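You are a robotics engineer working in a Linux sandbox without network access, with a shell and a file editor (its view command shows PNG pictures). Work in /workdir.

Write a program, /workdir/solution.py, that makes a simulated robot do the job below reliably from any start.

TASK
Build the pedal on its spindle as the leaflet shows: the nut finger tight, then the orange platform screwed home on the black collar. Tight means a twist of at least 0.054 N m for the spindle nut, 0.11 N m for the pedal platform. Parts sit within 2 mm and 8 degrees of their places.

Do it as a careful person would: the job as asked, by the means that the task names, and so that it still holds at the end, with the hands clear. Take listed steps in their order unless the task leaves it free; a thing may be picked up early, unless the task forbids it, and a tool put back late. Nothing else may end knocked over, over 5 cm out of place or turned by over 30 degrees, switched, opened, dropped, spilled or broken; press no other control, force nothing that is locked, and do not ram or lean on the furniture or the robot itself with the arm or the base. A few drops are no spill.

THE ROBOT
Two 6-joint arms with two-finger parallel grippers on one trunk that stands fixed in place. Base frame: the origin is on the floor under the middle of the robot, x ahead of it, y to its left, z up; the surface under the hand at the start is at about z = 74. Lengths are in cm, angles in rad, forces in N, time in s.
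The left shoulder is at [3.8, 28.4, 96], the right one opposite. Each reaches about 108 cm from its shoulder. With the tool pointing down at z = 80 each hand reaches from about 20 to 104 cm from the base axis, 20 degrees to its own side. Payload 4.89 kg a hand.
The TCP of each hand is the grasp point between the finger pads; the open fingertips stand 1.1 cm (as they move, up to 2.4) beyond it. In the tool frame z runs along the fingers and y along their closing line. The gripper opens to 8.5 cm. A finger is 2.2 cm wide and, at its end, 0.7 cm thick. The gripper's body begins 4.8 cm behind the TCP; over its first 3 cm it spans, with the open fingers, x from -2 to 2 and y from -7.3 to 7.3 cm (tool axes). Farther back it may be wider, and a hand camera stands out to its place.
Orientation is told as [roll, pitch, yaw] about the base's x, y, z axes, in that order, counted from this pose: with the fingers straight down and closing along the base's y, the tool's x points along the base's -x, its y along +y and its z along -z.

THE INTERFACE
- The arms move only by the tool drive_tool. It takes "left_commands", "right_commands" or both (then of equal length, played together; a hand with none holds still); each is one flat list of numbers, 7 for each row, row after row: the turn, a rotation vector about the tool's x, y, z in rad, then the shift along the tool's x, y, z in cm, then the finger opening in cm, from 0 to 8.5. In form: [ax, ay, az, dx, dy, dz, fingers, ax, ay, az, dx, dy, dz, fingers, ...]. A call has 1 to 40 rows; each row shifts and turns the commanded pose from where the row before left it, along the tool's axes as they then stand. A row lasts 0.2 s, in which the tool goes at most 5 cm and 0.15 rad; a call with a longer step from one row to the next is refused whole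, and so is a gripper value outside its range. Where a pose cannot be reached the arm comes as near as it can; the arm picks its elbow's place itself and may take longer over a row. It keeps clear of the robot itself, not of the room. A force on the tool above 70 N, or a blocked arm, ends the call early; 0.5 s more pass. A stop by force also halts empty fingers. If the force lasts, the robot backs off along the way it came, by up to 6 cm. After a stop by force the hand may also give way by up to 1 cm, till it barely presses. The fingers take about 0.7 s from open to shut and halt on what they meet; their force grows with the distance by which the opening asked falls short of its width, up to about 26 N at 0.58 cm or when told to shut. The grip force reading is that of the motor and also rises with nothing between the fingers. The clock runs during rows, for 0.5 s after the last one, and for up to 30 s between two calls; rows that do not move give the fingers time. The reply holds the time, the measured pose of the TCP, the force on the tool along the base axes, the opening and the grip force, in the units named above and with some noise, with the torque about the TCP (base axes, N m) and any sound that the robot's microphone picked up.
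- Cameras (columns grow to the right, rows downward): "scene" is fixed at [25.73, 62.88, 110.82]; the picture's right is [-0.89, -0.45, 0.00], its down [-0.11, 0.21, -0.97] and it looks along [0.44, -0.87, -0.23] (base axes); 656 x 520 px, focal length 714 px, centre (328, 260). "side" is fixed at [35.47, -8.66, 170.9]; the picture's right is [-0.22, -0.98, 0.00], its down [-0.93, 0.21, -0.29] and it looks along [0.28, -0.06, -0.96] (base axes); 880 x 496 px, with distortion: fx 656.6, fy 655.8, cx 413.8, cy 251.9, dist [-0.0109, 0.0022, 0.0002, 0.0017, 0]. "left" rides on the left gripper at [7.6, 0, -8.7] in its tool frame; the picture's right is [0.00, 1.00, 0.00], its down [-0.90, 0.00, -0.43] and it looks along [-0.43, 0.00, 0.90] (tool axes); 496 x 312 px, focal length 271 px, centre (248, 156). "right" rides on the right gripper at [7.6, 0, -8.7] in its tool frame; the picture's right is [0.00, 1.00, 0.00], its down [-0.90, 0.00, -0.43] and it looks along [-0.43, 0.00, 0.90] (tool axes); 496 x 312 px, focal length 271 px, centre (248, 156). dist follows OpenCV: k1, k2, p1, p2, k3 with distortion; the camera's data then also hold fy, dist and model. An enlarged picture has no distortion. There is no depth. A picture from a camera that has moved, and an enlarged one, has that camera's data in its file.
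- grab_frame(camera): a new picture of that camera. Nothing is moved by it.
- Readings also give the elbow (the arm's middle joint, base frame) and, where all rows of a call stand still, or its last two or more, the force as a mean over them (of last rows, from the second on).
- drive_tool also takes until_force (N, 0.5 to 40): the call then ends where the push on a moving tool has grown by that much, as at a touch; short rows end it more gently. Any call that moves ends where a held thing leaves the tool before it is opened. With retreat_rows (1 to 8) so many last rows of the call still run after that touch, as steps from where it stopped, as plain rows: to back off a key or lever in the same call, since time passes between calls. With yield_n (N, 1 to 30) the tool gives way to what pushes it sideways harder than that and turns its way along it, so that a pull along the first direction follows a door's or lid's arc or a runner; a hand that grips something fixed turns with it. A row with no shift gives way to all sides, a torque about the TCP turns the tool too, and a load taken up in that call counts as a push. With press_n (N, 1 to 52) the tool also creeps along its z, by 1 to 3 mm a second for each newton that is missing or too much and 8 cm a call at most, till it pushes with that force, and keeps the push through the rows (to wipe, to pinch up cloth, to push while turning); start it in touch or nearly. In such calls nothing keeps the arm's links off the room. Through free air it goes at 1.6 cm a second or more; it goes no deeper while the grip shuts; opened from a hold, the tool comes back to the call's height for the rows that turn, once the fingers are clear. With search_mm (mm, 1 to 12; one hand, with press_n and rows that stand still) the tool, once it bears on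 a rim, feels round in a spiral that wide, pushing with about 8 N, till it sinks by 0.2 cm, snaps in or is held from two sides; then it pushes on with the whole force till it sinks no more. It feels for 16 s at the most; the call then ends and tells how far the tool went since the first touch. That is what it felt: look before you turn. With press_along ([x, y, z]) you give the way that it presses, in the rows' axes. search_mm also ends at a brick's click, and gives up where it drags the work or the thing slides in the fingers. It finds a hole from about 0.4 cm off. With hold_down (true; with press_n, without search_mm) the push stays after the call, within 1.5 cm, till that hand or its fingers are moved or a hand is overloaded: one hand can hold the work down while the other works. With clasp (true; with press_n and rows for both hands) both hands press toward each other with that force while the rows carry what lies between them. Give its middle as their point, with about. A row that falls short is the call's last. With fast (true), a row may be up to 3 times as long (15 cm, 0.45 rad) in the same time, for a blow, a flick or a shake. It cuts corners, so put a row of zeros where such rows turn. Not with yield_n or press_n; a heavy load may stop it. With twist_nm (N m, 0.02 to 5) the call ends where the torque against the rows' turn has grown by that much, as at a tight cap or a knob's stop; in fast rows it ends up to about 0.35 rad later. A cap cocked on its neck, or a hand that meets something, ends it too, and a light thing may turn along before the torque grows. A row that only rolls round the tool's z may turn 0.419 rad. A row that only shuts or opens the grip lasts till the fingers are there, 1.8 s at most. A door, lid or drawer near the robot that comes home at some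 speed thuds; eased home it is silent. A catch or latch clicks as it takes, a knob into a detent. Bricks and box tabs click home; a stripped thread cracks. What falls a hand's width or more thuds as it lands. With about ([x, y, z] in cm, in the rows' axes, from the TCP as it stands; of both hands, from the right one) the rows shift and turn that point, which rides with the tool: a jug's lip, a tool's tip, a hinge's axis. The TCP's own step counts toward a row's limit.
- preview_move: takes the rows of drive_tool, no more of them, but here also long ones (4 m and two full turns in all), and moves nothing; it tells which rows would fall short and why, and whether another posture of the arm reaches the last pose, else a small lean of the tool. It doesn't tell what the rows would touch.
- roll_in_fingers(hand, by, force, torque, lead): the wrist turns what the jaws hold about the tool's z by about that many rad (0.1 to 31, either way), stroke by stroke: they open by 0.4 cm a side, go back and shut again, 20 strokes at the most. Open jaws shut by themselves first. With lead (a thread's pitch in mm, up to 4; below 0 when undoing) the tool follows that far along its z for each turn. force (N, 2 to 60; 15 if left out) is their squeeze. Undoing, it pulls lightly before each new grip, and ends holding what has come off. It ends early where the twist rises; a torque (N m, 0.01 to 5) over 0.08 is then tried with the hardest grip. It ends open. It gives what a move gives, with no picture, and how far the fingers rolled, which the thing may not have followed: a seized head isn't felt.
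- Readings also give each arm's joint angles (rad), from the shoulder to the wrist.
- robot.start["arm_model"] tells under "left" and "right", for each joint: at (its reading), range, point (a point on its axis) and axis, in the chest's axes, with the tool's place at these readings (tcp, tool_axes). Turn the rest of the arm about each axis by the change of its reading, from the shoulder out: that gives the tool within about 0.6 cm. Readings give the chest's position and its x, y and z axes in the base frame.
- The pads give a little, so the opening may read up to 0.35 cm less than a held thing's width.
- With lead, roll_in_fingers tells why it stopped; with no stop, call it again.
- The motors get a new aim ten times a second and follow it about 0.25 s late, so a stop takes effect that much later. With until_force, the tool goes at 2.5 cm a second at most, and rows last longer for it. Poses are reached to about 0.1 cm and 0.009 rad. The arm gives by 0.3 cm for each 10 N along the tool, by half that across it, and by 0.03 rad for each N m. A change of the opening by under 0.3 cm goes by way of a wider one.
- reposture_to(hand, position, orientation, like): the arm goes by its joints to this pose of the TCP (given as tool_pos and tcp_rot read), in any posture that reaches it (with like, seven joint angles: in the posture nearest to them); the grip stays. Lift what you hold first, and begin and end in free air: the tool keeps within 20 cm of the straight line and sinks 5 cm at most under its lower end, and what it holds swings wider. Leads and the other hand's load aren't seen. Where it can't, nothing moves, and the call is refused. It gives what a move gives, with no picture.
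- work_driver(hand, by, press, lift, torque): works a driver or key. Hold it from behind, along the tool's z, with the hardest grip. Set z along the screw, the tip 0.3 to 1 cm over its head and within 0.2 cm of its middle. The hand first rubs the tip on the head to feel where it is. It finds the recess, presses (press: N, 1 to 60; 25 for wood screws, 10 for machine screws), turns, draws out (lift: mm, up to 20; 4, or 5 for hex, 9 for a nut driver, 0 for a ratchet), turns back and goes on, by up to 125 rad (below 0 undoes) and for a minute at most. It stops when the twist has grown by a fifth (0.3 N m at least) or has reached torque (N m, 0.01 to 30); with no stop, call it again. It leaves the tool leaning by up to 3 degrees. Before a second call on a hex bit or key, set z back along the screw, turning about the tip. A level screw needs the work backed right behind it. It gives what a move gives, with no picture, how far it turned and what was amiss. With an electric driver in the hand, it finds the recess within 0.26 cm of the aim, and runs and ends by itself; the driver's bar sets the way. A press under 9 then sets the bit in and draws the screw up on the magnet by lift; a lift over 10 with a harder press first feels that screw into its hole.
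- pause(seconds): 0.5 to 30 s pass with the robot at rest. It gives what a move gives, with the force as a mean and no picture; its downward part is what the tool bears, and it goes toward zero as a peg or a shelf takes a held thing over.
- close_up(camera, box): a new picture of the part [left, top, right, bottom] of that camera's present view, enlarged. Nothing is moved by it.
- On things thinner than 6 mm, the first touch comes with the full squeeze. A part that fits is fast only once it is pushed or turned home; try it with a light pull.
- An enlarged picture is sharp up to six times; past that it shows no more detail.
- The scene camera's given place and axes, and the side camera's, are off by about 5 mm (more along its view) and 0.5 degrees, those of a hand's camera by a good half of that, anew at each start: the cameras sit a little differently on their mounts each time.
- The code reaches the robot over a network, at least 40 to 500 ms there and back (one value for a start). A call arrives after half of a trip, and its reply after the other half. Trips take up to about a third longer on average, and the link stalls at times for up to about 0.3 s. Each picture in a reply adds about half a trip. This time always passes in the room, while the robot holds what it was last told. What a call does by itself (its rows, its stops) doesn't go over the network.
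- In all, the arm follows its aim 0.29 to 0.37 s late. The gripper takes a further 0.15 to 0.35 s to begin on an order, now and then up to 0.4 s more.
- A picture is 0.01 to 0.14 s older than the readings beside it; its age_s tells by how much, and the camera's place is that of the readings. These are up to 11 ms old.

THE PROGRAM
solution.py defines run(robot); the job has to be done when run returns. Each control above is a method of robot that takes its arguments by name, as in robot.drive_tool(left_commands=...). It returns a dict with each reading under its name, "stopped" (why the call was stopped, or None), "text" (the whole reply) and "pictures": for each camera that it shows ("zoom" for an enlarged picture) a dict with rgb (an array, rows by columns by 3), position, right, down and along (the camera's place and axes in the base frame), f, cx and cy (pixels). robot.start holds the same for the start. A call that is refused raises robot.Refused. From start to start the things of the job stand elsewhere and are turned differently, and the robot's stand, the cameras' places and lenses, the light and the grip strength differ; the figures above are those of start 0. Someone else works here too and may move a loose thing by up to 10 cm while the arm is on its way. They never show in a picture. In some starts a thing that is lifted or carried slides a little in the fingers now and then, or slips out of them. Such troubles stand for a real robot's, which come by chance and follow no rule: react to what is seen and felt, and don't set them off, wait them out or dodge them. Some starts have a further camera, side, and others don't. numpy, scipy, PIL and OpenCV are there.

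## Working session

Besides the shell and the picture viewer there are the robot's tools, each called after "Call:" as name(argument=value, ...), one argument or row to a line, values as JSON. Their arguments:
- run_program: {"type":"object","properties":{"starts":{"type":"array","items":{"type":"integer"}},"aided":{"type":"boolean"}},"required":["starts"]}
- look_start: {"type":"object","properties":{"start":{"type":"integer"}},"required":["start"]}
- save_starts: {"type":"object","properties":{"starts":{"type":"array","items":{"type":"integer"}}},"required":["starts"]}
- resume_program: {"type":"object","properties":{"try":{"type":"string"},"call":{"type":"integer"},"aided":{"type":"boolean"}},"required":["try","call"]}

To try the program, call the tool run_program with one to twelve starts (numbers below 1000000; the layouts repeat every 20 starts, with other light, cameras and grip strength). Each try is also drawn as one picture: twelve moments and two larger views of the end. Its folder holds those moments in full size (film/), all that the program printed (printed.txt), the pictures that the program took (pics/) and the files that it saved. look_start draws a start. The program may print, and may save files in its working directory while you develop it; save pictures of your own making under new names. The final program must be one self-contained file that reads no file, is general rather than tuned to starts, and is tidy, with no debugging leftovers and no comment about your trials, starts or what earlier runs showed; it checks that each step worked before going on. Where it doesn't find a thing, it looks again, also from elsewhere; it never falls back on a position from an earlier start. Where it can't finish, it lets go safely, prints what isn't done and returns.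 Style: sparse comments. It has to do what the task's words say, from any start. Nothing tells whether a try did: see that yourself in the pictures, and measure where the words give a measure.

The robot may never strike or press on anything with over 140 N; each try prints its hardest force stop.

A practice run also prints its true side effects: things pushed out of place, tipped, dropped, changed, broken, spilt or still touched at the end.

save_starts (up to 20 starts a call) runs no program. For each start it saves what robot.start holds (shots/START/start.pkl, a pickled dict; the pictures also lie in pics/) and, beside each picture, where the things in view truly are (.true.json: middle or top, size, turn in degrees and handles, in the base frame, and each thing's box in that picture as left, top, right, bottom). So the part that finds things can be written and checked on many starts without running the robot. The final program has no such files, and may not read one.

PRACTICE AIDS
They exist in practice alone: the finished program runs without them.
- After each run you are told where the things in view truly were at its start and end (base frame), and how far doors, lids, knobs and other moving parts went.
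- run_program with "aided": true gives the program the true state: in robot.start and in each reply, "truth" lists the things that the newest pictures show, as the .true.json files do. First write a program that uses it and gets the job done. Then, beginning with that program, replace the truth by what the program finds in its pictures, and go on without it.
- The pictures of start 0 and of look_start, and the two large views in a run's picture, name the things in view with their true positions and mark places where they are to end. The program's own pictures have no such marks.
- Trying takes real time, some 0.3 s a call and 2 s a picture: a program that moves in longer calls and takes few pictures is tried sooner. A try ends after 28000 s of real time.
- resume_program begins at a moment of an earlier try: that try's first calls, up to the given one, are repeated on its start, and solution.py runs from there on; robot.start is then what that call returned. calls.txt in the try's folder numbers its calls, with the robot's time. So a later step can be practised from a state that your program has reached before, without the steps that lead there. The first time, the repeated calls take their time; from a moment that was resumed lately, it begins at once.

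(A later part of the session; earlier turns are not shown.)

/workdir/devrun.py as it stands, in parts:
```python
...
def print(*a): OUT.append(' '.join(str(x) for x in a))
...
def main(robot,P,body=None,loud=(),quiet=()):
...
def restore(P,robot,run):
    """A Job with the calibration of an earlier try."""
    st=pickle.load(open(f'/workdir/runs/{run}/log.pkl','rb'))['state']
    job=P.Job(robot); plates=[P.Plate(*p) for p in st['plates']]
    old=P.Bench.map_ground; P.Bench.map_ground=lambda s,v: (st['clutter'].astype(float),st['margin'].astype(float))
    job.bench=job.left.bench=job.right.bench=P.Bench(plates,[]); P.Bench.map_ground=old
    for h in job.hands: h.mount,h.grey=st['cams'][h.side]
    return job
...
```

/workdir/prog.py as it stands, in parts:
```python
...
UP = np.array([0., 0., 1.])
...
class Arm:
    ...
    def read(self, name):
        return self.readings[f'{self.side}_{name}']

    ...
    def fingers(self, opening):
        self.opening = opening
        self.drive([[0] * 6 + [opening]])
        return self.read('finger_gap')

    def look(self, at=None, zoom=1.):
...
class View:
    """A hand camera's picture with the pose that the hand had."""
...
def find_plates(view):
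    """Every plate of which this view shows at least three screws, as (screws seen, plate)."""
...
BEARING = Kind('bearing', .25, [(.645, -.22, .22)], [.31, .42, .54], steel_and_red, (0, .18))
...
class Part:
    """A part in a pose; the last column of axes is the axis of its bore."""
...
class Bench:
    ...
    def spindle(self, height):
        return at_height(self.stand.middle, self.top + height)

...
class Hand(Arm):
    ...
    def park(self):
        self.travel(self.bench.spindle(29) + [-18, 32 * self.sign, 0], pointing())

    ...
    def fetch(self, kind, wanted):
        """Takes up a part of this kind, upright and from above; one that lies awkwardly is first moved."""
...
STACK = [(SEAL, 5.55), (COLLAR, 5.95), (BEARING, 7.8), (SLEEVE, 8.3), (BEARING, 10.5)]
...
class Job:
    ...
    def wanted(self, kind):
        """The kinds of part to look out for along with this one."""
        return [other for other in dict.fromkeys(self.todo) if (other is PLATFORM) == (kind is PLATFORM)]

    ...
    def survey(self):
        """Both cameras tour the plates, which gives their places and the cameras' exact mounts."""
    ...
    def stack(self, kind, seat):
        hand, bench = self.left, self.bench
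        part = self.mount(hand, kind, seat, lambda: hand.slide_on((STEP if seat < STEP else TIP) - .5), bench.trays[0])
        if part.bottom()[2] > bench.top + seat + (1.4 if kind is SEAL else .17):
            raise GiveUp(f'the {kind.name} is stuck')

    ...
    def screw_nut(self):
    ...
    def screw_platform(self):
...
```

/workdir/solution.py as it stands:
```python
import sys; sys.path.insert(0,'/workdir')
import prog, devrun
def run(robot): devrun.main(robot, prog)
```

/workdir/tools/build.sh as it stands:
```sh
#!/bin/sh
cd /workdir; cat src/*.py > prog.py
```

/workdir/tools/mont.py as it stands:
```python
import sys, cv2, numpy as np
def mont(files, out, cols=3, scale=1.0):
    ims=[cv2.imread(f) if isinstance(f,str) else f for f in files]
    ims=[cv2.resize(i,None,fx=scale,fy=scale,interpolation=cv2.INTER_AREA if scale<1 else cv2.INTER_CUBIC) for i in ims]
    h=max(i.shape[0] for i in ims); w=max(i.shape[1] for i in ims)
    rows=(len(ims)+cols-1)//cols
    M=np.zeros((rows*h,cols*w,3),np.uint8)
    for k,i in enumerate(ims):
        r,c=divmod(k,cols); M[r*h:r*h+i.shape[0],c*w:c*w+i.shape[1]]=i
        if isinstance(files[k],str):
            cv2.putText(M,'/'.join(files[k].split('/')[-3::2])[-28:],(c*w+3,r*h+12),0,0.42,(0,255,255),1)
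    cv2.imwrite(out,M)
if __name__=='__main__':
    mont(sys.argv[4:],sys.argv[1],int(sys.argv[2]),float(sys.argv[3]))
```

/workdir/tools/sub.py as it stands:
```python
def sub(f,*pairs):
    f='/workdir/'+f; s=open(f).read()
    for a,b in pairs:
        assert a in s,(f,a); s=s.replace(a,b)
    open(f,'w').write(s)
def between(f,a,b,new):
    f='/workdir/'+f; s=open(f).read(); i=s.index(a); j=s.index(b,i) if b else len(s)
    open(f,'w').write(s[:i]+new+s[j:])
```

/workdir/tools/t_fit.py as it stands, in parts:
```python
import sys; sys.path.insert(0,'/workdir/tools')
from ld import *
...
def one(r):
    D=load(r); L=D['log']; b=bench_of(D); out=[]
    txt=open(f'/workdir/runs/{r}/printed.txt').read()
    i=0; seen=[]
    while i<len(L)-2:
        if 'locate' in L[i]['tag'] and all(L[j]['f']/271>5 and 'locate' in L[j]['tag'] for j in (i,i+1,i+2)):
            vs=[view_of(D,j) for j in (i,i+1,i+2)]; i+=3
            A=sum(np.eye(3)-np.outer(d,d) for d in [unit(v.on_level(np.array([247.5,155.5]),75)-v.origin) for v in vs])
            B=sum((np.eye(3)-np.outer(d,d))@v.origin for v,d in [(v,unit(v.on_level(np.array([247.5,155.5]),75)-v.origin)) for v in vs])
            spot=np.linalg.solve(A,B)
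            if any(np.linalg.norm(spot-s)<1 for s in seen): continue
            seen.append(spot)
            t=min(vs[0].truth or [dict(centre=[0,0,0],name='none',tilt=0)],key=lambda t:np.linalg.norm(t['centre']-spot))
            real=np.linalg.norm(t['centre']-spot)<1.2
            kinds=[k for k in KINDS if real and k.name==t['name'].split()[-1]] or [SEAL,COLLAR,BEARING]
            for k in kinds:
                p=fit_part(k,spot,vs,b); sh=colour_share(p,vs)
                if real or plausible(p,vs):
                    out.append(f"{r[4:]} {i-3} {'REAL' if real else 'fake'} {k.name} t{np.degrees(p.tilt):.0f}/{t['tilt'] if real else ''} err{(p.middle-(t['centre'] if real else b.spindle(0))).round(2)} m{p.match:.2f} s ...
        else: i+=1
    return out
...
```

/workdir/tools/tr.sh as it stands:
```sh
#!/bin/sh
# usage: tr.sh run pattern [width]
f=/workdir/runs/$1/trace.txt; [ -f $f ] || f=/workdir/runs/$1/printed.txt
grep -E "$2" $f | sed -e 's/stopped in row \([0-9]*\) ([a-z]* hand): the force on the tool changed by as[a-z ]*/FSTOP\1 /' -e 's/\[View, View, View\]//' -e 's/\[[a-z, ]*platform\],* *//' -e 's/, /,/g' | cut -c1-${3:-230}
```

View /workdir/runs/025_start12/film.png

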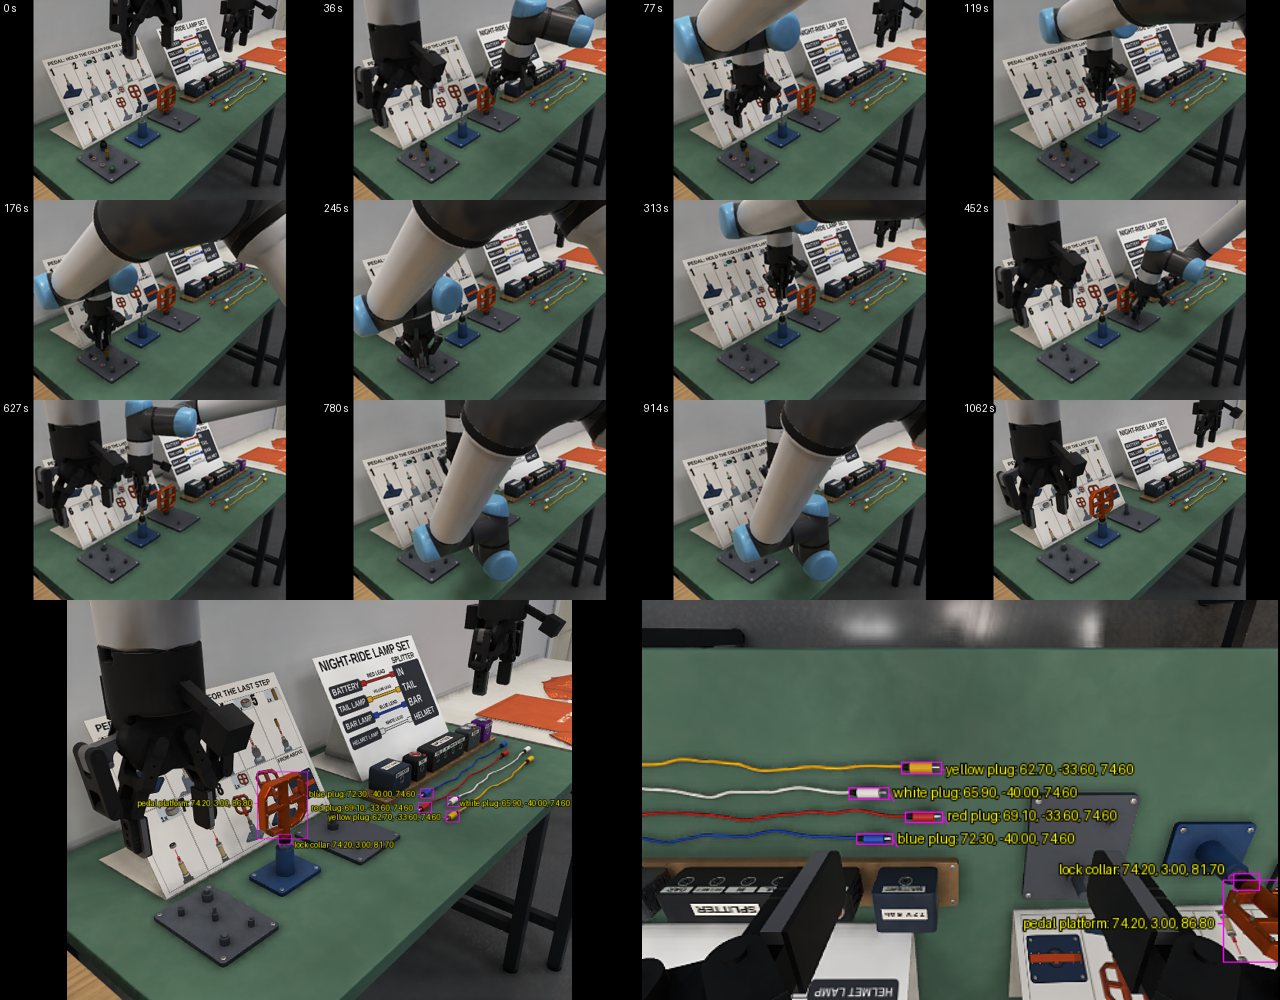

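```bash
cd /workdir; cp prog.py solution.py; mkdir -p keep; cp prog.py keep/v1.py; cat > tools/ok.py <<'EOF'
"""usage: ok.py prefix ; summarises traces"""
import sys,glob,re,os
for d in sorted(glob.glob(f'/workdir/runs/{sys.argv[1]}_start*'),key=lambda s:int(s.split('start')[1])):
    f=d+'/trace.txt'
    if not os.path.exists(f): print(d, open(d+'/printed.txt').read()[:200]); continue
    T=open(f).read(); tw=re.findall(r'tighten\(([\d.]+), [\d.]+\) -> ([\d.]+).*?/([\d.]+)',T)
    print('==',os.path.basename(d),'twists',[(b,c) for a,b,c in tw],T.strip().split('\n')[-1][:60], open(d+'/printed.txt').read().split('END')[0][:200])
    last=None
    for l in T.split('\n'):
        if ('RAISED' in l and 'nut had to be moved' not in l) or 'SOUND' in l or ('STOP' in l and 'torque grew' not in l and 'held thing left' not in l):
            n=l.split()[0]
            if n==last and 'RAISED' in l: continue
            last=n; print('   ',re.sub(r', G\(.*?\) op[\d.]+\)|; the commanded.*','',l.strip())[:int(sys.argv[2]) if len(sys.argv)>2 else 190])
EOF
python3 tools/ok.py 025
```

```text
== 025_start0 twists [('0.100', '25.6'), ('0.162', '22.3')] END clock 973.6 calls 557 pics 96 
    n375   r.pick(<platform [72.65, -28.95, 81.1] tilt0 yaw0 m0.53 e25.5>) RAISED Mishap stopped in row 10 (right hand): the held thing left the tool
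== 025_start1 twists [('0.125', '37.5'), ('0.161', '37.8')] END clock 1011.7 calls 579 pics 101 
    n111   l.pick(<collar [67.95, 11.52, 76.92] tilt0 yaw0 m0.46 e5.5>) RAISED Mishap stopped in row 6 (left hand): the held thing left the tool
== 025_start2 twists [('0.101', '30.6'), ('0.161', '30.6')] END clock 972.6 calls 562 pics 94 
== 025_start3 twists [('0.099', '30.0'), ('0.165', '29.3')] END clock 1025.5 calls 555 pics 94 
== 025_start5 twists [('0.108', '27.0'), ('0.167', '26.6')] END clock 1078.0 calls 587 pics 94 
== 025_start6 twists [('0.108', '43.0'), ('0.173', '42.4')] END clock 900.8 calls 514 pics 87 
== 025_start9 twists [('0.101', '26.6'), ('0.174', '23.4')] END clock 1032.2 calls 604 pics 94 
== 025_start12 twists [('0.116', '20.7'), ('0.165', '18.6')] END clock 1062.1 calls 602 pics 94 
== 025_start13 twists [('0.100', '29.7'), ('0.177', '26.9')] END clock 963.4 calls 550 pics 87 
== 025_start16 twists [('0.103', '21.6'), ('0.162', '21.9')] END clock 1000.4 calls 567 pics 94 
== 025_start17 twists [('0.096', '36.8'), ('0.163', '36.8')] END clock 1174.2 calls 536 pics 94 
== 025_start19 twists [('0.102', '31.8'), ('0.175', '31.9')] END clock 950.9 calls 548 pics 94 
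```

Call:
run_program(
  starts=[44,47,48,50,51,54,55,58,60,61,66,72],
)

```text
start 44: the program ran to its end; ended at 1319 s after 641 calls; force stops 0; side effects: none; picture: runs/026_start44/film.png
truly, at the start (base frame, cm): spindle seal middle [58.2, 16.5, 76.2], turned -90.0 degrees; lock collar middle [68.0, 11.5, 76.9], turned -90.0 degrees; pedal bearing middle [59.5, 11.6, 75.0], turned -80.0 degrees; pedal bearing middle [68.0, 16.5, 76.2], turned -90.0 degrees; bearing sleeve middle [63.2, 14.0, 77.1], turned -90.0 degrees; spindle nut middle [62.7, -16.8, 75.1], turned -98.0 degrees; pedal platform middle [67.7, -19.0, 81.0], turned -90.0 degrees; red plug middle [59.1, -38.6, 74.6], turned 0.0 degrees; yellow plug middle [52.7, -38.6, 74.6], turned 0.0 degrees; blue plug middle [62.3, -45.0, 74.6], turned 0.0 degrees; white plug middle [55.9, -45.0, 74.6], turned 0.0 degrees
truly, at the end (base frame, cm): spindle seal middle [64.2, -2.0, 80.6], turned -92.0 degrees; lock collar middle [64.2, -2.0, 81.7], turned -164.0 degrees; pedal bearing middle [64.2, -2.0, 82.9], turned -65.0 degrees; pedal bearing middle [64.2, -2.0, 85.6], turned -64.0 degrees; bearing sleeve middle [64.2, -2.0, 84.2], turned -65.0 degrees; spindle nut middle [64.2, -2.0, 86.2], turned 85.0 degrees; pedal platform middle [64.2, -2.0, 86.8], turned -91.0 degrees; yellow plug middle [52.7, -38.6, 74.6], turned 0.0 degrees; red plug middle [59.1, -38.6, 74.6], turned 0.0 degrees; white plug middle [55.9, -45.0, 74.6], turned 0.0 degrees; blue plug middle [62.3, -45.0, 74.6], turned 0.0 degrees

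start 47: the program ran to its end; ended at 1216 s after 642 calls; force stops 0; side effects: none; picture: runs/026_start47/film.png
truly, at the start (base frame, cm): spindle seal middle [58.2, 11.5, 76.2], turned -90.0 degrees; lock collar middle [68.0, 6.5, 76.9], turned -90.0 degrees; pedal bearing middle [58.2, 6.5, 76.2], turned -90.0 degrees; pedal bearing middle [68.1, 10.4, 75.0], turned -88.0 degrees; bearing sleeve middle [63.2, 9.0, 77.1], turned -90.0 degrees; spindle nut middle [61.9, -24.8, 75.1], turned -82.0 degrees; pedal platform middle [67.7, -24.0, 81.0], turned -90.0 degrees; leaflet middle [86.5, -0.5, 87.3], turned -90.0 degrees; yellow plug middle [52.7, -43.6, 74.6], turned 0.0 degrees; red plug middle [59.1, -43.6, 74.6], turned 0.0 degrees
truly, at the end (base frame, cm): spindle seal middle [64.2, -7.0, 80.6], turned -102.0 degrees; lock collar middle [64.2, -7.0, 81.7], turned -146.0 degrees; pedal bearing middle [64.2, -7.0, 82.9], turned -70.0 degrees; pedal bearing middle [64.2, -7.0, 85.6], turned 20.0 degrees; bearing sleeve middle [64.2, -7.0, 84.2], turned -70.0 degrees; spindle nut middle [64.2, -7.0, 86.2], turned 84.0 degrees; pedal platform middle [64.2, -7.0, 86.8], turned -91.0 degrees; yellow plug middle [52.7, -43.6, 74.6], turned 0.0 degrees; red plug middle [59.1, -43.6, 74.6], turned 0.0 degrees; white plug middle [55.9, -50.0, 74.6], turned 0.0 degrees; blue plug middle [62.3, -50.0, 74.6], turned 0.0 degrees

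start 48: the program ran to its end; ended at 1015 s after 620 calls; force stops 0; side effects: none; picture: runs/026_start48/film.png
truly, at the start (base frame, cm): spindle seal middle [58.2, 21.5, 76.2], turned -90.0 degrees; lock collar middle [68.0, 16.5, 76.9], turned -90.0 degrees; pedal bearing middle [58.8, 17.6, 75.0], turned -93.0 degrees; pedal bearing middle [66.3, 21.1, 75.0], turned -77.0 degrees; bearing sleeve middle [63.2, 19.0, 77.1], turned -90.0 degrees; spindle nut middle [60.1, -12.5, 75.1], turned -102.0 degrees; pedal platform middle [67.7, -14.0, 81.0], turned -90.0 degrees; yellow plug middle [52.7, -33.6, 74.6], turned 0.0 degrees; leaflet middle [82.1, 1.7, 87.3], turned -88.0 degrees; red plug middle [59.1, -33.6, 74.6], turned 0.0 degrees; white plug middle [55.9, -40.0, 74.6], turned 0.0 degrees; blue plug middle [62.3, -40.0, 74.6], turned 0.0 degrees
truly, at the end (base frame, cm): spindle seal middle [64.2, 3.0, 80.6], turned -63.0 degrees; lock collar middle [64.2, 3.0, 81.7], turned -154.0 degrees; pedal bearing middle [64.2, 3.0, 82.9], turned -154.0 degrees; pedal bearing middle [64.2, 3.0, 85.6], turned -35.0 degrees; bearing sleeve middle [64.2, 3.0, 84.2], turned -80.0 degrees; spindle nut middle [64.2, 3.0, 86.2], turned 85.0 degrees; pedal platform middle [64.2, 3.0, 86.8], turned 89.0 degrees; yellow plug middle [52.7, -33.6, 74.6], turned 0.0 degrees; red plug middle [59.1, -33.6, 74.6], turned 0.0 degrees; white plug middle [55.9, -40.0, 74.6], turned 0.0 degrees; blue plug middle [62.3, -40.0, 74.6], turned 0.0 degrees

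start 50: the program ran to its end; ended at 1223 s after 1037 calls; force stops 0; side effects: none; picture: runs/026_start50/film.png
truly, at the start (base frame, cm): spindle seal middle [58.2, 16.5, 76.2], turned -90.0 degrees; lock collar middle [68.0, 11.5, 76.9], turned -90.0 degrees; pedal bearing middle [58.8, 12.8, 75.0], turned -92.0 degrees; pedal bearing middle [68.1, 15.3, 75.0], turned -81.0 degrees; bearing sleeve middle [63.2, 14.0, 77.1], turned -90.0 degrees; spindle nut middle [60.4, -18.1, 75.1], turned -92.0 degrees; pedal platform middle [67.7, -19.0, 81.0], turned -90.0 degrees; yellow plug middle [52.7, -38.6, 74.6], turned 0.0 degrees; red plug middle [59.1, -38.6, 74.6], turned 0.0 degrees
truly, at the end (base frame, cm): spindle seal middle [64.2, -2.0, 80.6], turned -88.0 degrees; lock collar middle [64.2, -2.0, 81.7], turned -97.0 degrees; pedal bearing middle [64.2, -2.0, 82.9], turned -154.0 degrees; pedal bearing middle [62.2, -0.1, 75.0], turned 63.0 degrees; bearing sleeve middle [64.2, -2.0, 84.3], turned -90.0 degrees; spindle nut middle [50.1, -18.1, 74.3], turned -10.0 degrees; pedal platform middle [67.7, -19.0, 81.0], turned -90.0 degrees; yellow plug middle [52.7, -38.6, 74.6], turned 0.0 degrees; red plug middle [59.1, -38.6, 74.6], turned 0.0 degrees; white plug middle [55.9, -45.0, 74.6], turned 0.0 degrees; blue plug middle [62.3, -45.0, 74.6], turned 0.0 degrees
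Not done: bearing, nut, platform (a pose is out of reach).

start 51: the program ran to its end; ended at 1196 s after 606 calls; force stops 0; side effects: none; picture: runs/026_start51/film.png
truly, at the start (base frame, cm): spindle seal middle [63.2, 11.5, 76.2], turned -90.0 degrees; lock collar middle [71.6, 12.7, 75.9], turned -175.0 degrees; pedal bearing middle [63.1, 8.0, 75.0], turned -90.0 degrees; pedal bearing middle [68.4, 6.1, 75.0], turned -99.0 degrees; bearing sleeve middle [68.2, 9.0, 77.1], turned -90.0 degrees; spindle nut middle [67.7, -26.7, 75.1], turned -97.0 degrees; pedal platform middle [72.7, -24.0, 81.0], turned -90.0 degrees; red plug middle [64.1, -43.6, 74.6], turned 0.0 degrees; yellow plug middle [57.7, -43.6, 74.6], turned 0.0 degrees; white plug middle [60.9, -50.0, 74.6], turned 0.0 degrees; blue plug middle [67.3, -50.0, 74.6], turned 0.0 degrees; leaflet middle [91.3, -7.0, 87.3], turned -89.0 degrees
truly, at the end (base frame, cm): spindle seal middle [69.2, -7.0, 80.6], turned -124.0 degrees; lock collar middle [69.2, -7.0, 81.7], turned 2.0 degrees; pedal bearing middle [69.2, -7.0, 82.9], turned 176.0 degrees; pedal bearing middle [69.2, -7.0, 85.6], turned -29.0 degrees; bearing sleeve middle [69.2, -7.0, 84.2], turned -74.0 degrees; spindle nut middle [69.2, -7.0, 86.2], turned 84.0 degrees; pedal platform middle [69.2, -7.0, 86.8], turned 89.0 degrees; yellow plug middle [57.7, -43.6, 74.6], turned 0.0 degrees; red plug middle [64.1, -43.6, 74.6], turned 0.0 degrees; white plug middle [60.9, -50.0, 74.6], turned 0.0 degrees; blue plug middle [67.3, -50.0, 74.6], turned 0.0 degrees

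start 54: the program ran to its end; ended at 1375 s after 643 calls; force stops 0; side effects: none; picture: runs/026_start54/film.png
truly, at the start (base frame, cm): spindle seal middle [58.2, 16.5, 76.2], turned -90.0 degrees; lock collar middle [68.0, 11.5, 76.9], turned -90.0 degrees; pedal bearing middle [58.2, 11.5, 76.2], turned -90.0 degrees; pedal bearing middle [68.2, 15.2, 75.4], turned -166.0 degrees; bearing sleeve middle [63.2, 14.0, 77.1], turned -90.0 degrees; spindle nut middle [62.4, -20.6, 75.1], turned -108.0 degrees; pedal platform middle [67.7, -19.0, 81.0], turned -90.0 degrees; leaflet middle [84.2, -8.3, 87.3], turned -86.0 degrees; red plug middle [59.1, -38.6, 74.6], turned 0.0 degrees; yellow plug middle [52.7, -38.6, 74.6], turned 0.0 degrees
truly, at the end (base frame, cm): spindle seal middle [64.2, -2.0, 80.6], turned -88.0 degrees; lock collar middle [64.2, -2.0, 81.7], turned -162.0 degrees; pedal bearing middle [64.2, -2.0, 82.9], turned -72.0 degrees; pedal bearing middle [64.2, -2.0, 85.6], turned 108.0 degrees; bearing sleeve middle [64.2, -2.0, 84.3], turned -72.0 degrees; spindle nut middle [64.2, -2.0, 86.2], turned 85.0 degrees; pedal platform middle [64.2, -2.0, 86.8], turned 90.0 degrees; yellow plug middle [52.7, -38.6, 74.6], turned 0.0 degrees; red plug middle [59.1, -38.6, 74.6], turned 0.0 degrees; white plug middle [55.9, -45.0, 74.6], turned 0.0 degrees; blue plug middle [62.3, -45.0, 74.6], turned 0.0 degrees

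start 55: the program ran to its end; ended at 1173 s after 634 calls; force stops 0; side effects: none; picture: runs/026_start55/film.png
truly, at the start (base frame, cm): spindle seal middle [58.2, 16.5, 76.2], turned -90.0 degrees; lock collar middle [69.5, 15.7, 75.7], turned 60.0 degrees; pedal bearing middle [58.2, 12.7, 75.0], turned -84.0 degrees; pedal bearing middle [68.0, 16.6, 76.2], turned -92.0 degrees; bearing sleeve middle [63.2, 14.0, 77.1], turned -90.0 degrees; spindle nut middle [61.5, -20.9, 75.1], turned -98.0 degrees; pedal platform middle [67.7, -19.0, 81.0], turned -90.0 degrees; red plug middle [59.1, -38.6, 74.6], turned 0.0 degrees; yellow plug middle [52.7, -38.6, 74.6], turned 0.0 degrees; blue plug middle [62.3, -45.0, 74.6], turned 0.0 degrees; white plug middle [55.9, -45.0, 74.6], turned 0.0 degrees; leaflet middle [85.6, -8.0, 87.3], turned -91.0 degrees
truly, at the end (base frame, cm): spindle seal middle [64.2, -2.0, 80.6], turned -97.0 degrees; lock collar middle [64.2, -2.0, 81.7], turned -41.0 degrees; pedal bearing middle [64.2, -2.0, 82.9], turned 25.0 degrees; pedal bearing middle [64.2, -2.0, 85.6], turned -53.0 degrees; bearing sleeve middle [64.2, -2.0, 84.2], turned -65.0 degrees; spindle nut middle [64.2, -2.0, 86.2], turned 85.0 degrees; pedal platform middle [64.2, -2.0, 86.8], turned 90.0 degrees; yellow plug middle [52.7, -38.6, 74.6], turned 0.0 degrees; red plug middle [59.1, -38.6, 74.6], turned 0.0 degrees; white plug middle [55.9, -45.0, 74.6], turned 0.0 degrees; blue plug middle [62.3, -45.0, 74.6], turned 0.0 degrees

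start 58: the program ran to its end; ended at 1244 s after 600 calls; force stops 0; side effects: none; picture: runs/026_start58/film.png
truly, at the start (base frame, cm): spindle seal middle [58.2, 16.5, 76.2], turned -90.0 degrees; lock collar middle [68.0, 11.5, 76.9], turned -90.0 degrees; pedal bearing middle [58.4, 12.9, 75.0], turned -87.0 degrees; pedal bearing middle [67.1, 16.0, 75.5], turned -65.0 degrees; bearing sleeve middle [63.2, 14.0, 77.1], turned -90.0 degrees; spindle nut middle [64.1, -14.9, 75.1], turned -86.0 degrees; pedal platform middle [67.7, -19.0, 81.0], turned -90.0 degrees; leaflet middle [83.6, -1.2, 87.3], turned -92.0 degrees; yellow plug middle [52.7, -38.6, 74.6], turned 0.0 degrees; red plug middle [59.1, -38.6, 74.6], turned 0.0 degrees
truly, at the end (base frame, cm): spindle seal middle [64.2, -2.0, 80.6], turned -90.0 degrees; lock collar middle [64.2, -2.0, 81.7], turned -151.0 degrees; pedal bearing middle [64.2, -2.0, 82.9], turned -159.0 degrees; pedal bearing middle [64.2, -2.0, 85.6], turned -102.0 degrees; bearing sleeve middle [64.2, -2.0, 84.3], turned -91.0 degrees; spindle nut middle [64.2, -2.0, 86.2], turned 86.0 degrees; pedal platform middle [64.2, -2.0, 86.8], turned 89.0 degrees; yellow plug middle [52.7, -38.6, 74.6], turned 0.0 degrees; red plug middle [59.1, -38.6, 74.6], turned 0.0 degrees; white plug middle [55.9, -45.0, 74.6], turned 0.0 degrees; blue plug middle [62.3, -45.0, 74.6], turned 0.0 degrees

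start 60: the program ran to its end; ended at 1227 s after 688 calls; force stops 0; side effects: none; picture: runs/026_start60/film.png
truly, at the start (base frame, cm): spindle seal middle [63.2, 6.5, 76.2], turned -90.0 degrees; lock collar middle [72.9, 1.5, 76.9], turned -95.0 degrees; pedal bearing middle [66.9, 1.0, 75.0], turned -82.0 degrees; pedal bearing middle [73.0, 5.1, 75.0], turned -80.0 degrees; bearing sleeve middle [68.2, 4.0, 77.1], turned -90.0 degrees; spindle nut middle [64.7, -29.1, 75.1], turned -90.0 degrees; pedal platform middle [72.7, -29.0, 81.0], turned -90.0 degrees
truly, at the end (base frame, cm): spindle seal middle [69.2, -12.0, 80.6], turned -101.0 degrees; lock collar middle [69.2, -12.0, 81.7], turned -91.0 degrees; pedal bearing middle [69.2, -12.0, 82.9], turned -115.0 degrees; pedal bearing middle [69.2, -12.0, 85.6], turned 176.0 degrees; bearing sleeve middle [69.2, -12.0, 84.3], turned -93.0 degrees; spindle nut middle [69.2, -12.0, 86.2], turned 83.0 degrees; pedal platform middle [69.2, -12.0, 86.8], turned -90.0 degrees; yellow plug middle [57.7, -48.6, 74.6], turned 0.0 degrees; red plug middle [64.1, -48.6, 74.6], turned 0.0 degrees; white plug middle [60.9, -55.0, 74.6], turned 0.0 degrees; blue plug middle [67.3, -55.0, 74.6], turned 0.0 degrees

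start 61: the program ran to its end; ended at 992 s after 570 calls; force stops 0; side effects: none; picture: runs/026_start61/film.png
truly, at the start (base frame, cm): spindle seal middle [58.2, 16.5, 76.2], turned -90.0 degrees; lock collar middle [68.0, 11.5, 76.9], turned -91.0 degrees; pedal bearing middle [59.5, 12.1, 75.0], turned -84.0 degrees; pedal bearing middle [66.9, 15.8, 75.0], turned -85.0 degrees; bearing sleeve middle [63.2, 14.0, 77.1], turned -90.0 degrees; spindle nut middle [60.6, -20.1, 75.1], turned -69.0 degrees; pedal platform middle [67.7, -19.0, 81.0], turned -90.0 degrees; leaflet middle [84.2, -4.2, 87.3], turned -85.0 degrees; yellow plug middle [52.7, -38.6, 74.6], turned 0.0 degrees; red plug middle [59.1, -38.6, 74.6], turned 0.0 degrees
truly, at the end (base frame, cm): spindle seal middle [64.2, -2.0, 80.6], turned -93.0 degrees; lock collar middle [64.2, -2.0, 81.7], turned -155.0 degrees; pedal bearing middle [64.2, -2.0, 82.9], turned -109.0 degrees; pedal bearing middle [64.2, -2.0, 85.6], turned -88.0 degrees; bearing sleeve middle [64.2, -2.0, 84.2], turned -86.0 degrees; spindle nut middle [64.2, -2.0, 86.2], turned 88.0 degrees; pedal platform middle [64.2, -2.0, 86.8], turned -91.0 degrees; yellow plug middle [52.7, -38.6, 74.6], turned 0.0 degrees; red plug middle [59.1, -38.6, 74.6], turned 0.0 degrees; white plug middle [55.9, -45.0, 74.6], turned 0.0 degrees; blue plug middle [62.3, -45.0, 74.6], turned 0.0 degrees

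start 66: the program ran to its end; ended at 976 s after 560 calls; force stops 0; side effects: none; picture: runs/026_start66/film.png
truly, at the start (base frame, cm): spindle seal middle [58.2, 16.5, 76.2], turned -90.0 degrees; lock collar middle [68.0, 11.5, 76.9], turned -90.0 degrees; pedal bearing middle [57.4, 12.8, 75.0], turned -91.0 degrees; pedal bearing middle [66.6, 16.0, 75.0], turned -89.0 degrees; bearing sleeve middle [63.2, 14.0, 77.1], turned -90.0 degrees; spindle nut middle [59.7, -20.4, 75.1], turned -99.0 degrees; pedal platform middle [67.7, -19.0, 81.0], turned -90.0 degrees; yellow plug middle [52.7, -38.6, 74.6], turned 0.0 degrees; red plug middle [59.1, -38.6, 74.6], turned 0.0 degrees; white plug middle [55.9, -45.0, 74.6], turned 0.0 degrees; blue plug middle [62.3, -45.0, 74.6], turned 0.0 degrees
truly, at the end (base frame, cm): spindle seal middle [64.2, -2.0, 80.6], turned -173.0 degrees; lock collar middle [64.2, -2.0, 81.7], turned -159.0 degrees; pedal bearing middle [64.2, -2.0, 82.9], turned -30.0 degrees; pedal bearing middle [64.2, -2.0, 85.6], turned -75.0 degrees; bearing sleeve middle [64.2, -2.0, 84.3], turned -75.0 degrees; spindle nut middle [64.2, -2.0, 86.2], turned 86.0 degrees; pedal platform middle [64.2, -2.0, 86.8], turned 90.0 degrees; yellow plug middle [52.7, -38.6, 74.6], turned 0.0 degrees; red plug middle [59.1, -38.6, 74.6], turned 0.0 degrees; white plug middle [55.9, -45.0, 74.6], turned 0.0 degrees; blue plug middle [62.3, -45.0, 74.6], turned 0.0 degrees

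start 72: the program ran to its end; ended at 1108 s after 580 calls; force stops 0; side effects: none; picture: runs/026_start72/film.png
truly, at the start (base frame, cm): spindle seal middle [68.2, 21.5, 76.2], turned -90.0 degrees; lock collar middle [78.0, 16.5, 76.9], turned -90.0 degrees; pedal bearing middle [72.1, 21.8, 75.0], turned -86.0 degrees; pedal bearing middle [76.3, 21.5, 75.0], turned -84.0 degrees; bearing sleeve middle [73.2, 19.0, 77.1], turned -90.0 degrees; spindle nut middle [72.7, -12.9, 75.1], turned -81.0 degrees; pedal platform middle [77.7, -14.0, 81.0], turned -90.0 degrees; yellow plug middle [62.7, -33.6, 74.6], turned 0.0 degrees
truly, at the end (base frame, cm): spindle seal middle [74.2, 3.0, 80.6], turned -95.0 degrees; lock collar middle [74.2, 3.0, 81.7], turned -154.0 degrees; pedal bearing middle [74.2, 3.0, 82.9], turned -44.0 degrees; pedal bearing middle [74.2, 3.0, 85.6], turned -53.0 degrees; bearing sleeve middle [74.2, 3.0, 84.2], turned -89.0 degrees; spindle nut middle [74.2, 3.0, 86.2], turned 75.0 degrees; pedal platform middle [74.2, 3.0, 86.8], turned 89.0 degrees; yellow plug middle [62.7, -33.6, 74.6], turned 0.0 degrees; red plug middle [69.1, -33.6, 74.6], turned 0.0 degrees; white plug middle [65.9, -40.0, 74.6], turned 0.0 degrees; blue plug middle [72.3, -40.0, 74.6], turned 0.0 degrees
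```

```bash
cd /workdir; ls runs/026_start50 runs/026_start50/pics | head -20; ls runs/026_start50/pics | wc -l; sed -n '1,3p' runs/026_start50/calls.txt | cut -c1-250; grep -n -iE 'left the tool|refus|short|thud' runs/026_start*/calls.txt | cut -c1-220 | head -30
```

```text
runs/026_start50:
calls.txt
film
film.png
pics
printed.txt
solution.py

runs/026_start50/pics:
000_left.json
000_left.png
000_right.json
000_right.png
000_scene.json
000_scene.png
000_side.json
000_side.png
002_left.json
002_left.png
008_left.json
562
1 2.7 s drive_tool
2 2.7 s grab_frame
3 3.8 s drive_tool
```

View /workdir/runs/026_start50/film.png

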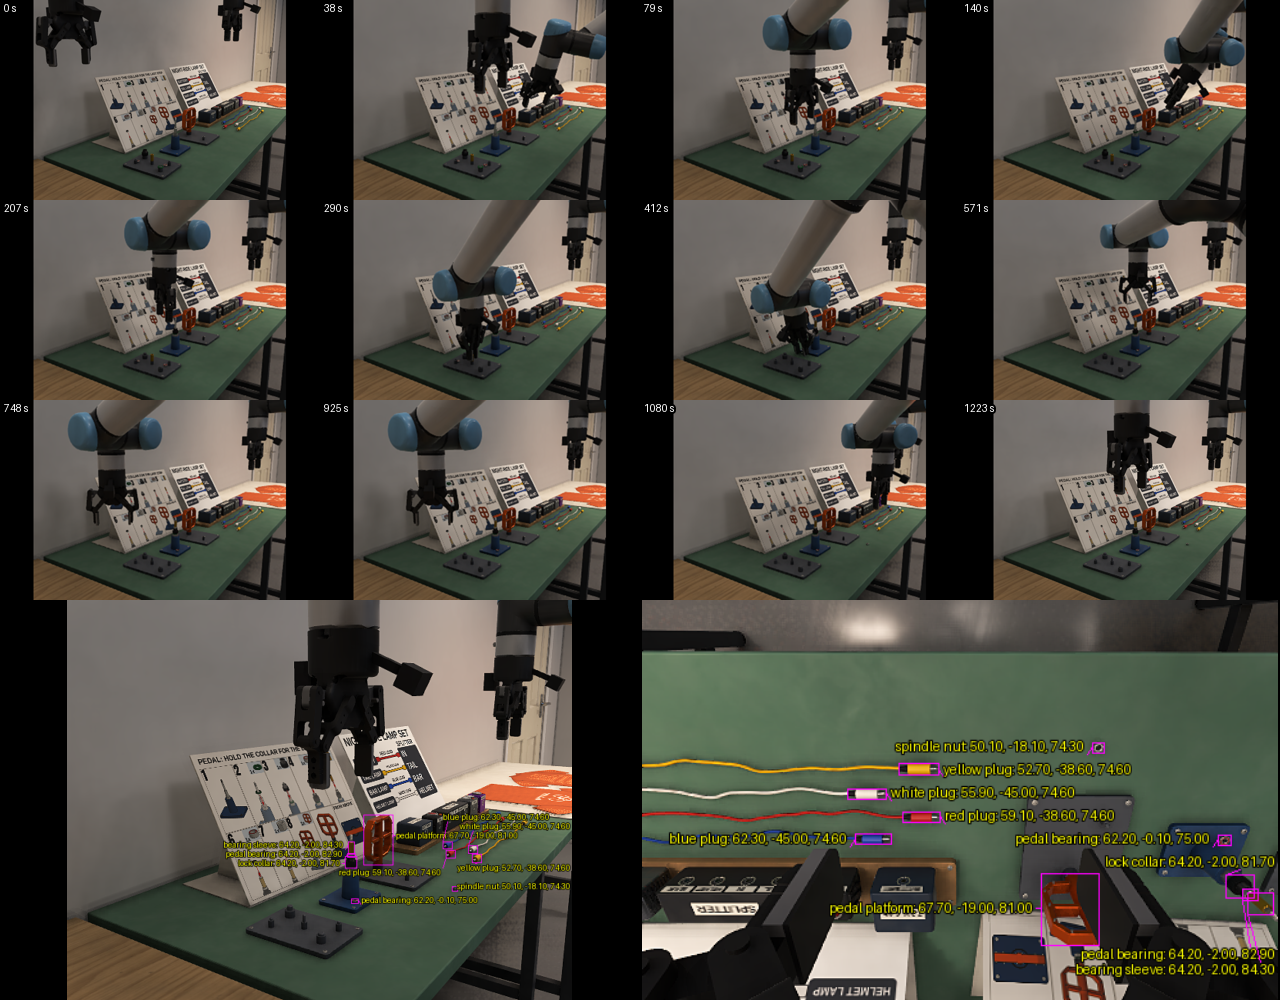

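```bash
cd /workdir; awk '$1>225 && $1<300' runs/026_start50/calls.txt | awk '{printf "%s:%s:%s ", $1,$2,substr($4,1,5)}'; echo; cat >> devrun.py <<'EOF'
def carry_on(P,spy,done,stop=7,run=None):
    """Goes on from a state in which `done` parts sit on the spindle."""
    job=restore(P,spy,run) if run else P.Job(spy)
    seats=P.STACK+[(P.NUT,P.NUT_SEAT),(P.PLATFORM,P.PLATFORM_SEAT)]
    for h in job.hands: h.fingers(8.5)
    job.todo=job.todo[done:]
    if not run: job.survey()
    job.bench.fitted=[P.Part(k,job.bench.spindle(s+k.half),np.eye(3)) for k,s in seats[:done]]
    try:
        for k,s in seats[done:stop]:
            if k is P.NUT: job.left.park(); job.screw_nut()
            elif k is P.PLATFORM: job.screw_platform()
            else: job.stack(k,s)
            job.todo.remove(k)
    except (P.GiveUp,P.Mishap) as e: print('GAVE UP',e); builtins.print('GAVE UP',e)
    return job
EOF
```

```text
226:373.5:drive 227:373.6:close 228:373.8:previ 229:373.9:previ 230:374.0:previ 231:376.2:drive 232:376.3:close 233:378.4:drive 234:378.5:close 235:381.4:drive 236:381.6:close 237:386.8:previ 238:386.8:previ 239:386.9:previ 240:388.6:drive 241:388.7:close 242:391.6:drive 243:391.7:close 244:394.6:drive 245:394.7:close 246:395.9:previ 247:401.8:drive 248:401.9:close 249:403.2:drive 250:405.5:drive 251:407.6:drive 252:409.1:drive 253:410.8:drive 254:412.2:drive 255:413.3:drive 256:415.2:drive 257:415.4:previ 258:419.6:drive 259:421.1:drive 260:421.3:previ 261:421.4:previ 262:421.4:previ 263:423.7:drive 264:423.8:close 265:426.8:drive 266:426.9:close 267:429.8:drive 268:429.9:close 269:430.8:previ 270:430.9:previ 271:431.0:previ 272:433.0:drive 273:433.1:close 274:436.1:drive 275:436.2:close 276:439.1:drive 277:439.2:close 278:440.8:previ 279:440.9:previ 280:441.0:previ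 281:443.1:drive 282:443.2:close 283:446.1:drive 284:446.2:close 285:449.1:drive 286:449.2:close 287:450.1:previ 288:450.1:previ 289:450.2:previ 290:452.3:drive 291:452.4:close 292:455.3:drive 293:455.4:close 294:458.3:drive 295:458.4:close 296:459.2:previ 297:459.3:previ 298:459.4:previ 299:461.9:drive 
```

```bash
cd /workdir; cat > solution.py <<'EOF'
import sys; sys.path.insert(0,'/workdir')
import prog, devrun
from prog import *
from devrun import print
def body(spy):
    job=Job(spy); job.left.fingers(8.5); job.todo=job.todo[4:]; job.survey()
    job.bench.fitted=[Part(k,job.bench.spindle(s+k.half),np.eye(3)) for k,s in STACK[:4]]
    h=job.left; h.last_place=job.bench.spindle(0)+[-1,4,0]
    lo=job.bench.lookouts; job.bench.lookouts=lambda near: lo(near)[:3]
    try: h.fetch(BEARING,job.wanted(BEARING))
    except (GiveUp,Mishap) as e: print('GAVE UP',e)
def run(robot): devrun.main(robot, prog, body, quiet=['mounting_grasp','shifting_grasps','colour_spots'])
EOF
```

```text
(no output)
```

Call:
resume_program(
  try="026_start50",
  call=268,
  aided=true,
)

```text
start 50: the program ran to its end; ended at 431 s after 1 calls; force stops 0; side effects: none; picture: runs/027_start50/film.png
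truly, at the start (base frame, cm): spindle seal middle [58.2, 16.5, 76.2], turned -90.0 degrees; lock collar middle [68.0, 11.5, 76.9], turned -90.0 degrees; pedal bearing middle [58.8, 12.8, 75.0], turned -92.0 degrees; pedal bearing middle [68.1, 15.3, 75.0], turned -81.0 degrees; bearing sleeve middle [63.2, 14.0, 77.1], turned -90.0 degrees; spindle nut middle [60.4, -18.1, 75.1], turned -92.0 degrees; pedal platform middle [67.7, -19.0, 81.0], turned -90.0 degrees; yellow plug middle [52.7, -38.6, 74.6], turned 0.0 degrees; red plug middle [59.1, -38.6, 74.6], turned 0.0 degrees
truly, at the end (base frame, cm): spindle seal middle [64.2, -2.0, 80.6], turned -88.0 degrees; lock collar middle [64.2, -2.0, 81.7], turned -97.0 degrees; pedal bearing middle [64.2, -2.0, 82.9], turned -154.0 degrees; pedal bearing middle [62.2, -0.1, 75.0], turned 63.0 degrees; bearing sleeve middle [64.2, -2.0, 84.3], turned -90.0 degrees; spindle nut middle [60.4, -18.1, 75.1], turned -92.0 degrees; pedal platform middle [67.7, -19.0, 81.0], turned -90.0 degrees; yellow plug middle [52.7, -38.6, 74.6], turned 0.0 degrees; red plug middle [59.1, -38.6, 74.6], turned 0.0 degrees; white plug middle [55.9, -45.0, 74.6], turned 0.0 degrees; leaflet middle [85.2, -10.3, 87.3], turned -94.0 degrees; blue plug middle [62.3, -45.0, 74.6], turned 0.0 degrees
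  File "/workdir/prog.py", line 1265, in find_stand
    sightings = [s for hand in self.hands for s in find_plates(View(hand, self.robot.start['pictures'][hand.side]))]
                                                                          ~~~~~~~~~~~~~~~~~~~~~~~~~~~~^^^^^^^^^^^
KeyError: 'left'

END clock 430.8 calls 1 pics 0
```

```bash
cd /workdir; python3 - <<'EOF'
import sys; sys.path.insert(0,'/workdir/tools')
from sub import *
sub('src/80_job.py',("[s for hand in self.hands for s in find_plates(View(hand, self.robot.start['pictures'][hand.side]))]","[s for hand in self.hands for s in find_plates(hand.look())]"))
EOF
sh tools/build.sh
```

```text
(no output)
```

Call:
resume_program(
  try="026_start50",
  call=268,
  aided=true,
)

```text
start 50: the program ran to its end; ended at 541 s after 86 calls; force stops 0; side effects: none; picture: runs/028_start50/film.png
truly, at the start (base frame, cm): spindle seal middle [58.2, 16.5, 76.2], turned -90.0 degrees; lock collar middle [68.0, 11.5, 76.9], turned -90.0 degrees; pedal bearing middle [58.8, 12.8, 75.0], turned -92.0 degrees; pedal bearing middle [68.1, 15.3, 75.0], turned -81.0 degrees; bearing sleeve middle [63.2, 14.0, 77.1], turned -90.0 degrees; spindle nut middle [60.4, -18.1, 75.1], turned -92.0 degrees; pedal platform middle [67.7, -19.0, 81.0], turned -90.0 degrees; yellow plug middle [52.7, -38.6, 74.6], turned 0.0 degrees; red plug middle [59.1, -38.6, 74.6], turned 0.0 degrees
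truly, at the end (base frame, cm): spindle seal middle [64.2, -2.0, 80.6], turned -88.0 degrees; lock collar middle [64.2, -2.0, 81.7], turned -97.0 degrees; pedal bearing middle [64.2, -2.0, 82.9], turned -154.0 degrees; pedal bearing middle [62.2, -0.1, 75.0], turned 63.0 degrees; bearing sleeve middle [64.2, -2.0, 84.3], turned -90.0 degrees; spindle nut middle [60.4, -18.1, 75.1], turned -92.0 degrees; pedal platform middle [67.7, -19.0, 81.0], turned -90.0 degrees; yellow plug middle [52.7, -38.6, 74.6], turned 0.0 degrees; red plug middle [59.1, -38.6, 74.6], turned 0.0 degrees; white plug middle [55.9, -45.0, 74.6], turned 0.0 degrees; blue plug middle [62.3, -45.0, 74.6], turned 0.0 degrees; leaflet middle [85.2, -10.3, 87.3], turned -94.0 degrees
END clock 540.4 calls 86 pics 32
```

```bash
cd /workdir; sh tools/tr.sh 028_start50 '.' 260 | grep -v colour_spots | head -40; cat tools/pics.py tools/ld.py
```

```text
n31 t467  calibrate([left,right],[View,View,View,View,View,View,View ..12],[Plate,Plate,Plate]) -> True cpu3
n40 t480  detect() -> [<platform [67.63,-18.98,81.11] tilt0 yaw0 m0.49 e24.0>] cpu10
n49 t496  r.examine(<platform [67.63,-18.98,81.11] tilt0 yaw0 m0.49 e24.0>,) -> <platform [67.65,-18.97,81.11] tilt0 yaw0 m0.52 e24.7> | at [65.26,-15.81,96.76] d[0.08,0.03,-0.03] F[0.6,-0.1,-0.4] Tz0.01 gap8.53/0.0 pic19 TRUE platform [67.7,-19.0,81.0] y-90 t
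n50 t502 survey() -> None cpu18
n59 t511  detect([bearing,nut],) -> [<bearing [62.17,-0.13,75.11] tilt0 yaw0 m0.69 e6.9>]
n68 t522  l.examine(<bearing [62.17,-0.13,75.11] tilt0 yaw0 m0.69 e6.9>,[bearing,nut]) -> <bearing [62.16,-0.11,75.11] tilt0 yaw0 m0.75 e7.7> | at [59.73,3.0,91.06] d[0.03,0.0,0.03] F[0.2,-0.2,-0.4] Tz-0.01 gap8.52/0.1 pic25 TRUE bearing [62.2,-0.1,75.0] y63 t
n68 t522  mounting_grasp(<bearing [62.16,-0.11,75.11] tilt0 yaw0 m0.75 e7.7>) -> None
n68 t522  shifting_grasps(<bearing [62.16,-0.11,75.11] tilt0 yaw0 m0.75 e7.7>) -> []
n77 t531  detect([bearing,nut],) -> [<bearing [62.18,-0.12,75.11] tilt0 yaw0 m0.67 e6.5>]
n86 t540  detect([bearing,nut],) -> [<bearing [62.15,-0.13,75.11] tilt0 yaw0 m0.67 e7.0>]
n86 l.fetch(bearing,[bearing,nut]) RAISED GiveUp no bearing is to be found where the fingers can take it
GAVE UP no bearing is to be found where the fingers can take it
PLATES [([64.167,-2.007,74.963],np.float64(-0.0001)),([63.177,13.987,74.963],np.float64(0.0001)),([64.164,-19.005,74.963],np.float64(0.0006))]
END clock 540.4 calls 86 pics 32
# usage: pics.py run out cols scale [tagfilter|a:b]
import sys; sys.path.insert(0,'/workdir/tools')
import pickle,cv2
from mont import mont
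D=pickle.load(open(f'/workdir/runs/{sys.argv[1]}/log.pkl','rb'))['log']
sel=sys.argv[5] if len(sys.argv)>5 else ''
I=list(enumerate(D))
if ':' in sel: a,b=sel.split(':'); I=I[int(a or 0):int(b) if b else None]
elif sel: I=[(i,p) for i,p in I if any(w in p['tag'] for w in sel.split(','))]
ims=[]
for i,p in I:
    im=p['rgb'][:,:,::-1].copy()
    if im.shape[1]!=496: im=cv2.resize(im,None,fx=312/im.shape[0],fy=312/im.shape[0],interpolation=cv2.INTER_AREA)
    cv2.putText(im,f"{i} {p['cam']} {p['tag']} n{p['n']}",(3,16),0,.55,(0,255,255),1); ims.append(im)
mont(ims,sys.argv[2],int(sys.argv[3]),float(sys.argv[4]))
import sys,pickle; sys.path.insert(0,'/workdir')
import numpy as np, cv2
import prog
from prog import *
def load(run):
    return pickle.load(open(f'/workdir/runs/{run}/log.pkl','rb'))
def mkview(p,mount=None):
    a=Arm(None,p['cam'],p['read'])
    if mount is not None: a.mount=mount
    v=View(a,p); v.tag=p['tag']; v.truth=p['truth']; v.side=p['cam']; v.n=p.get('n'); return v
def bench_of(D):
    st=D['state']
    plates=[Plate(*p) for p in st['plates']]
    views=[view_of(D,i) for i,p in enumerate(D['log']) if p['tag']=='survey']
    return Bench(plates,views)
def view_of(D,i):
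    p=D['log'][i]; a=Arm(None,p['cam'],p['read']); a.mount,a.grey=D['state']['cams'][p['cam']]
    v=View(a,p); v.tag=p['tag']; v.truth=p['truth']; v.side=p['cam']; v.n=p.get('n'); v.zoom=p['f']/271; return v
def draw(v,parts,col=(0,255,255)):
    im=v.rgb[:,:,::-1].astype(np.uint8).copy()
    for part in parts:
        pts,_=part.kind.outline((v.origin-part.middle)@part.axes)
        for x,y in v.project(part.middle+pts@part.axes.T): cv2.circle(im,(int(round(x)),int(round(y))),1,col,-1)
    return im
```

```bash
cd /workdir; awk '$1>195 && $1<227' runs/026_start50/calls.txt | awk '{printf "%s:%s:%s ", $1,$2,substr($4,1,5)}'; echo; cat > tools/rawpics.py <<'EOF'
# usage: rawpics.py run out a b cols scale
import sys,glob,cv2,os; sys.path.insert(0,'/workdir/tools')
from mont import mont
ims=[]
for f in sorted(glob.glob(f'/workdir/runs/{sys.argv[1]}/pics/*.png'),key=lambda f:int(os.path.basename(f).split('_')[0])):
    n=int(os.path.basename(f).split('_')[0])
    if int(sys.argv[3])<=n<=int(sys.argv[4]):
        im=cv2.resize(cv2.imread(f),(496,312),interpolation=cv2.INTER_AREA); cv2.putText(im,os.path.basename(f),(3,18),0,.7,(0,255,255),2); ims.append(im)
mont(ims,sys.argv[2],int(sys.argv[5]),float(sys.argv[6]))
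EOF
python3 tools/rawpics.py 026_start50 view/a.png 205 270 5 .55
```

```text
196:321.0:previ 197:323.2:drive 198:323.3:close 199:326.2:drive 200:326.3:close 201:329.2:drive 202:329.3:close 203:333.7:previ 204:333.8:previ 205:333.8:previ 206:335.5:drive 207:335.6:close 208:338.5:drive 209:338.6:close 210:341.5:drive 211:341.6:close 212:348.3:drive 213:348.4:close 214:349.8:drive 215:352.0:drive 216:354.3:drive 217:355.7:drive 218:357.2:drive 219:358.7:drive 220:359.9:drive 221:361.8:drive 222:366.1:drive 223:367.4:drive 224:370.7:drive 225:370.8:close 226:373.5:drive 
```

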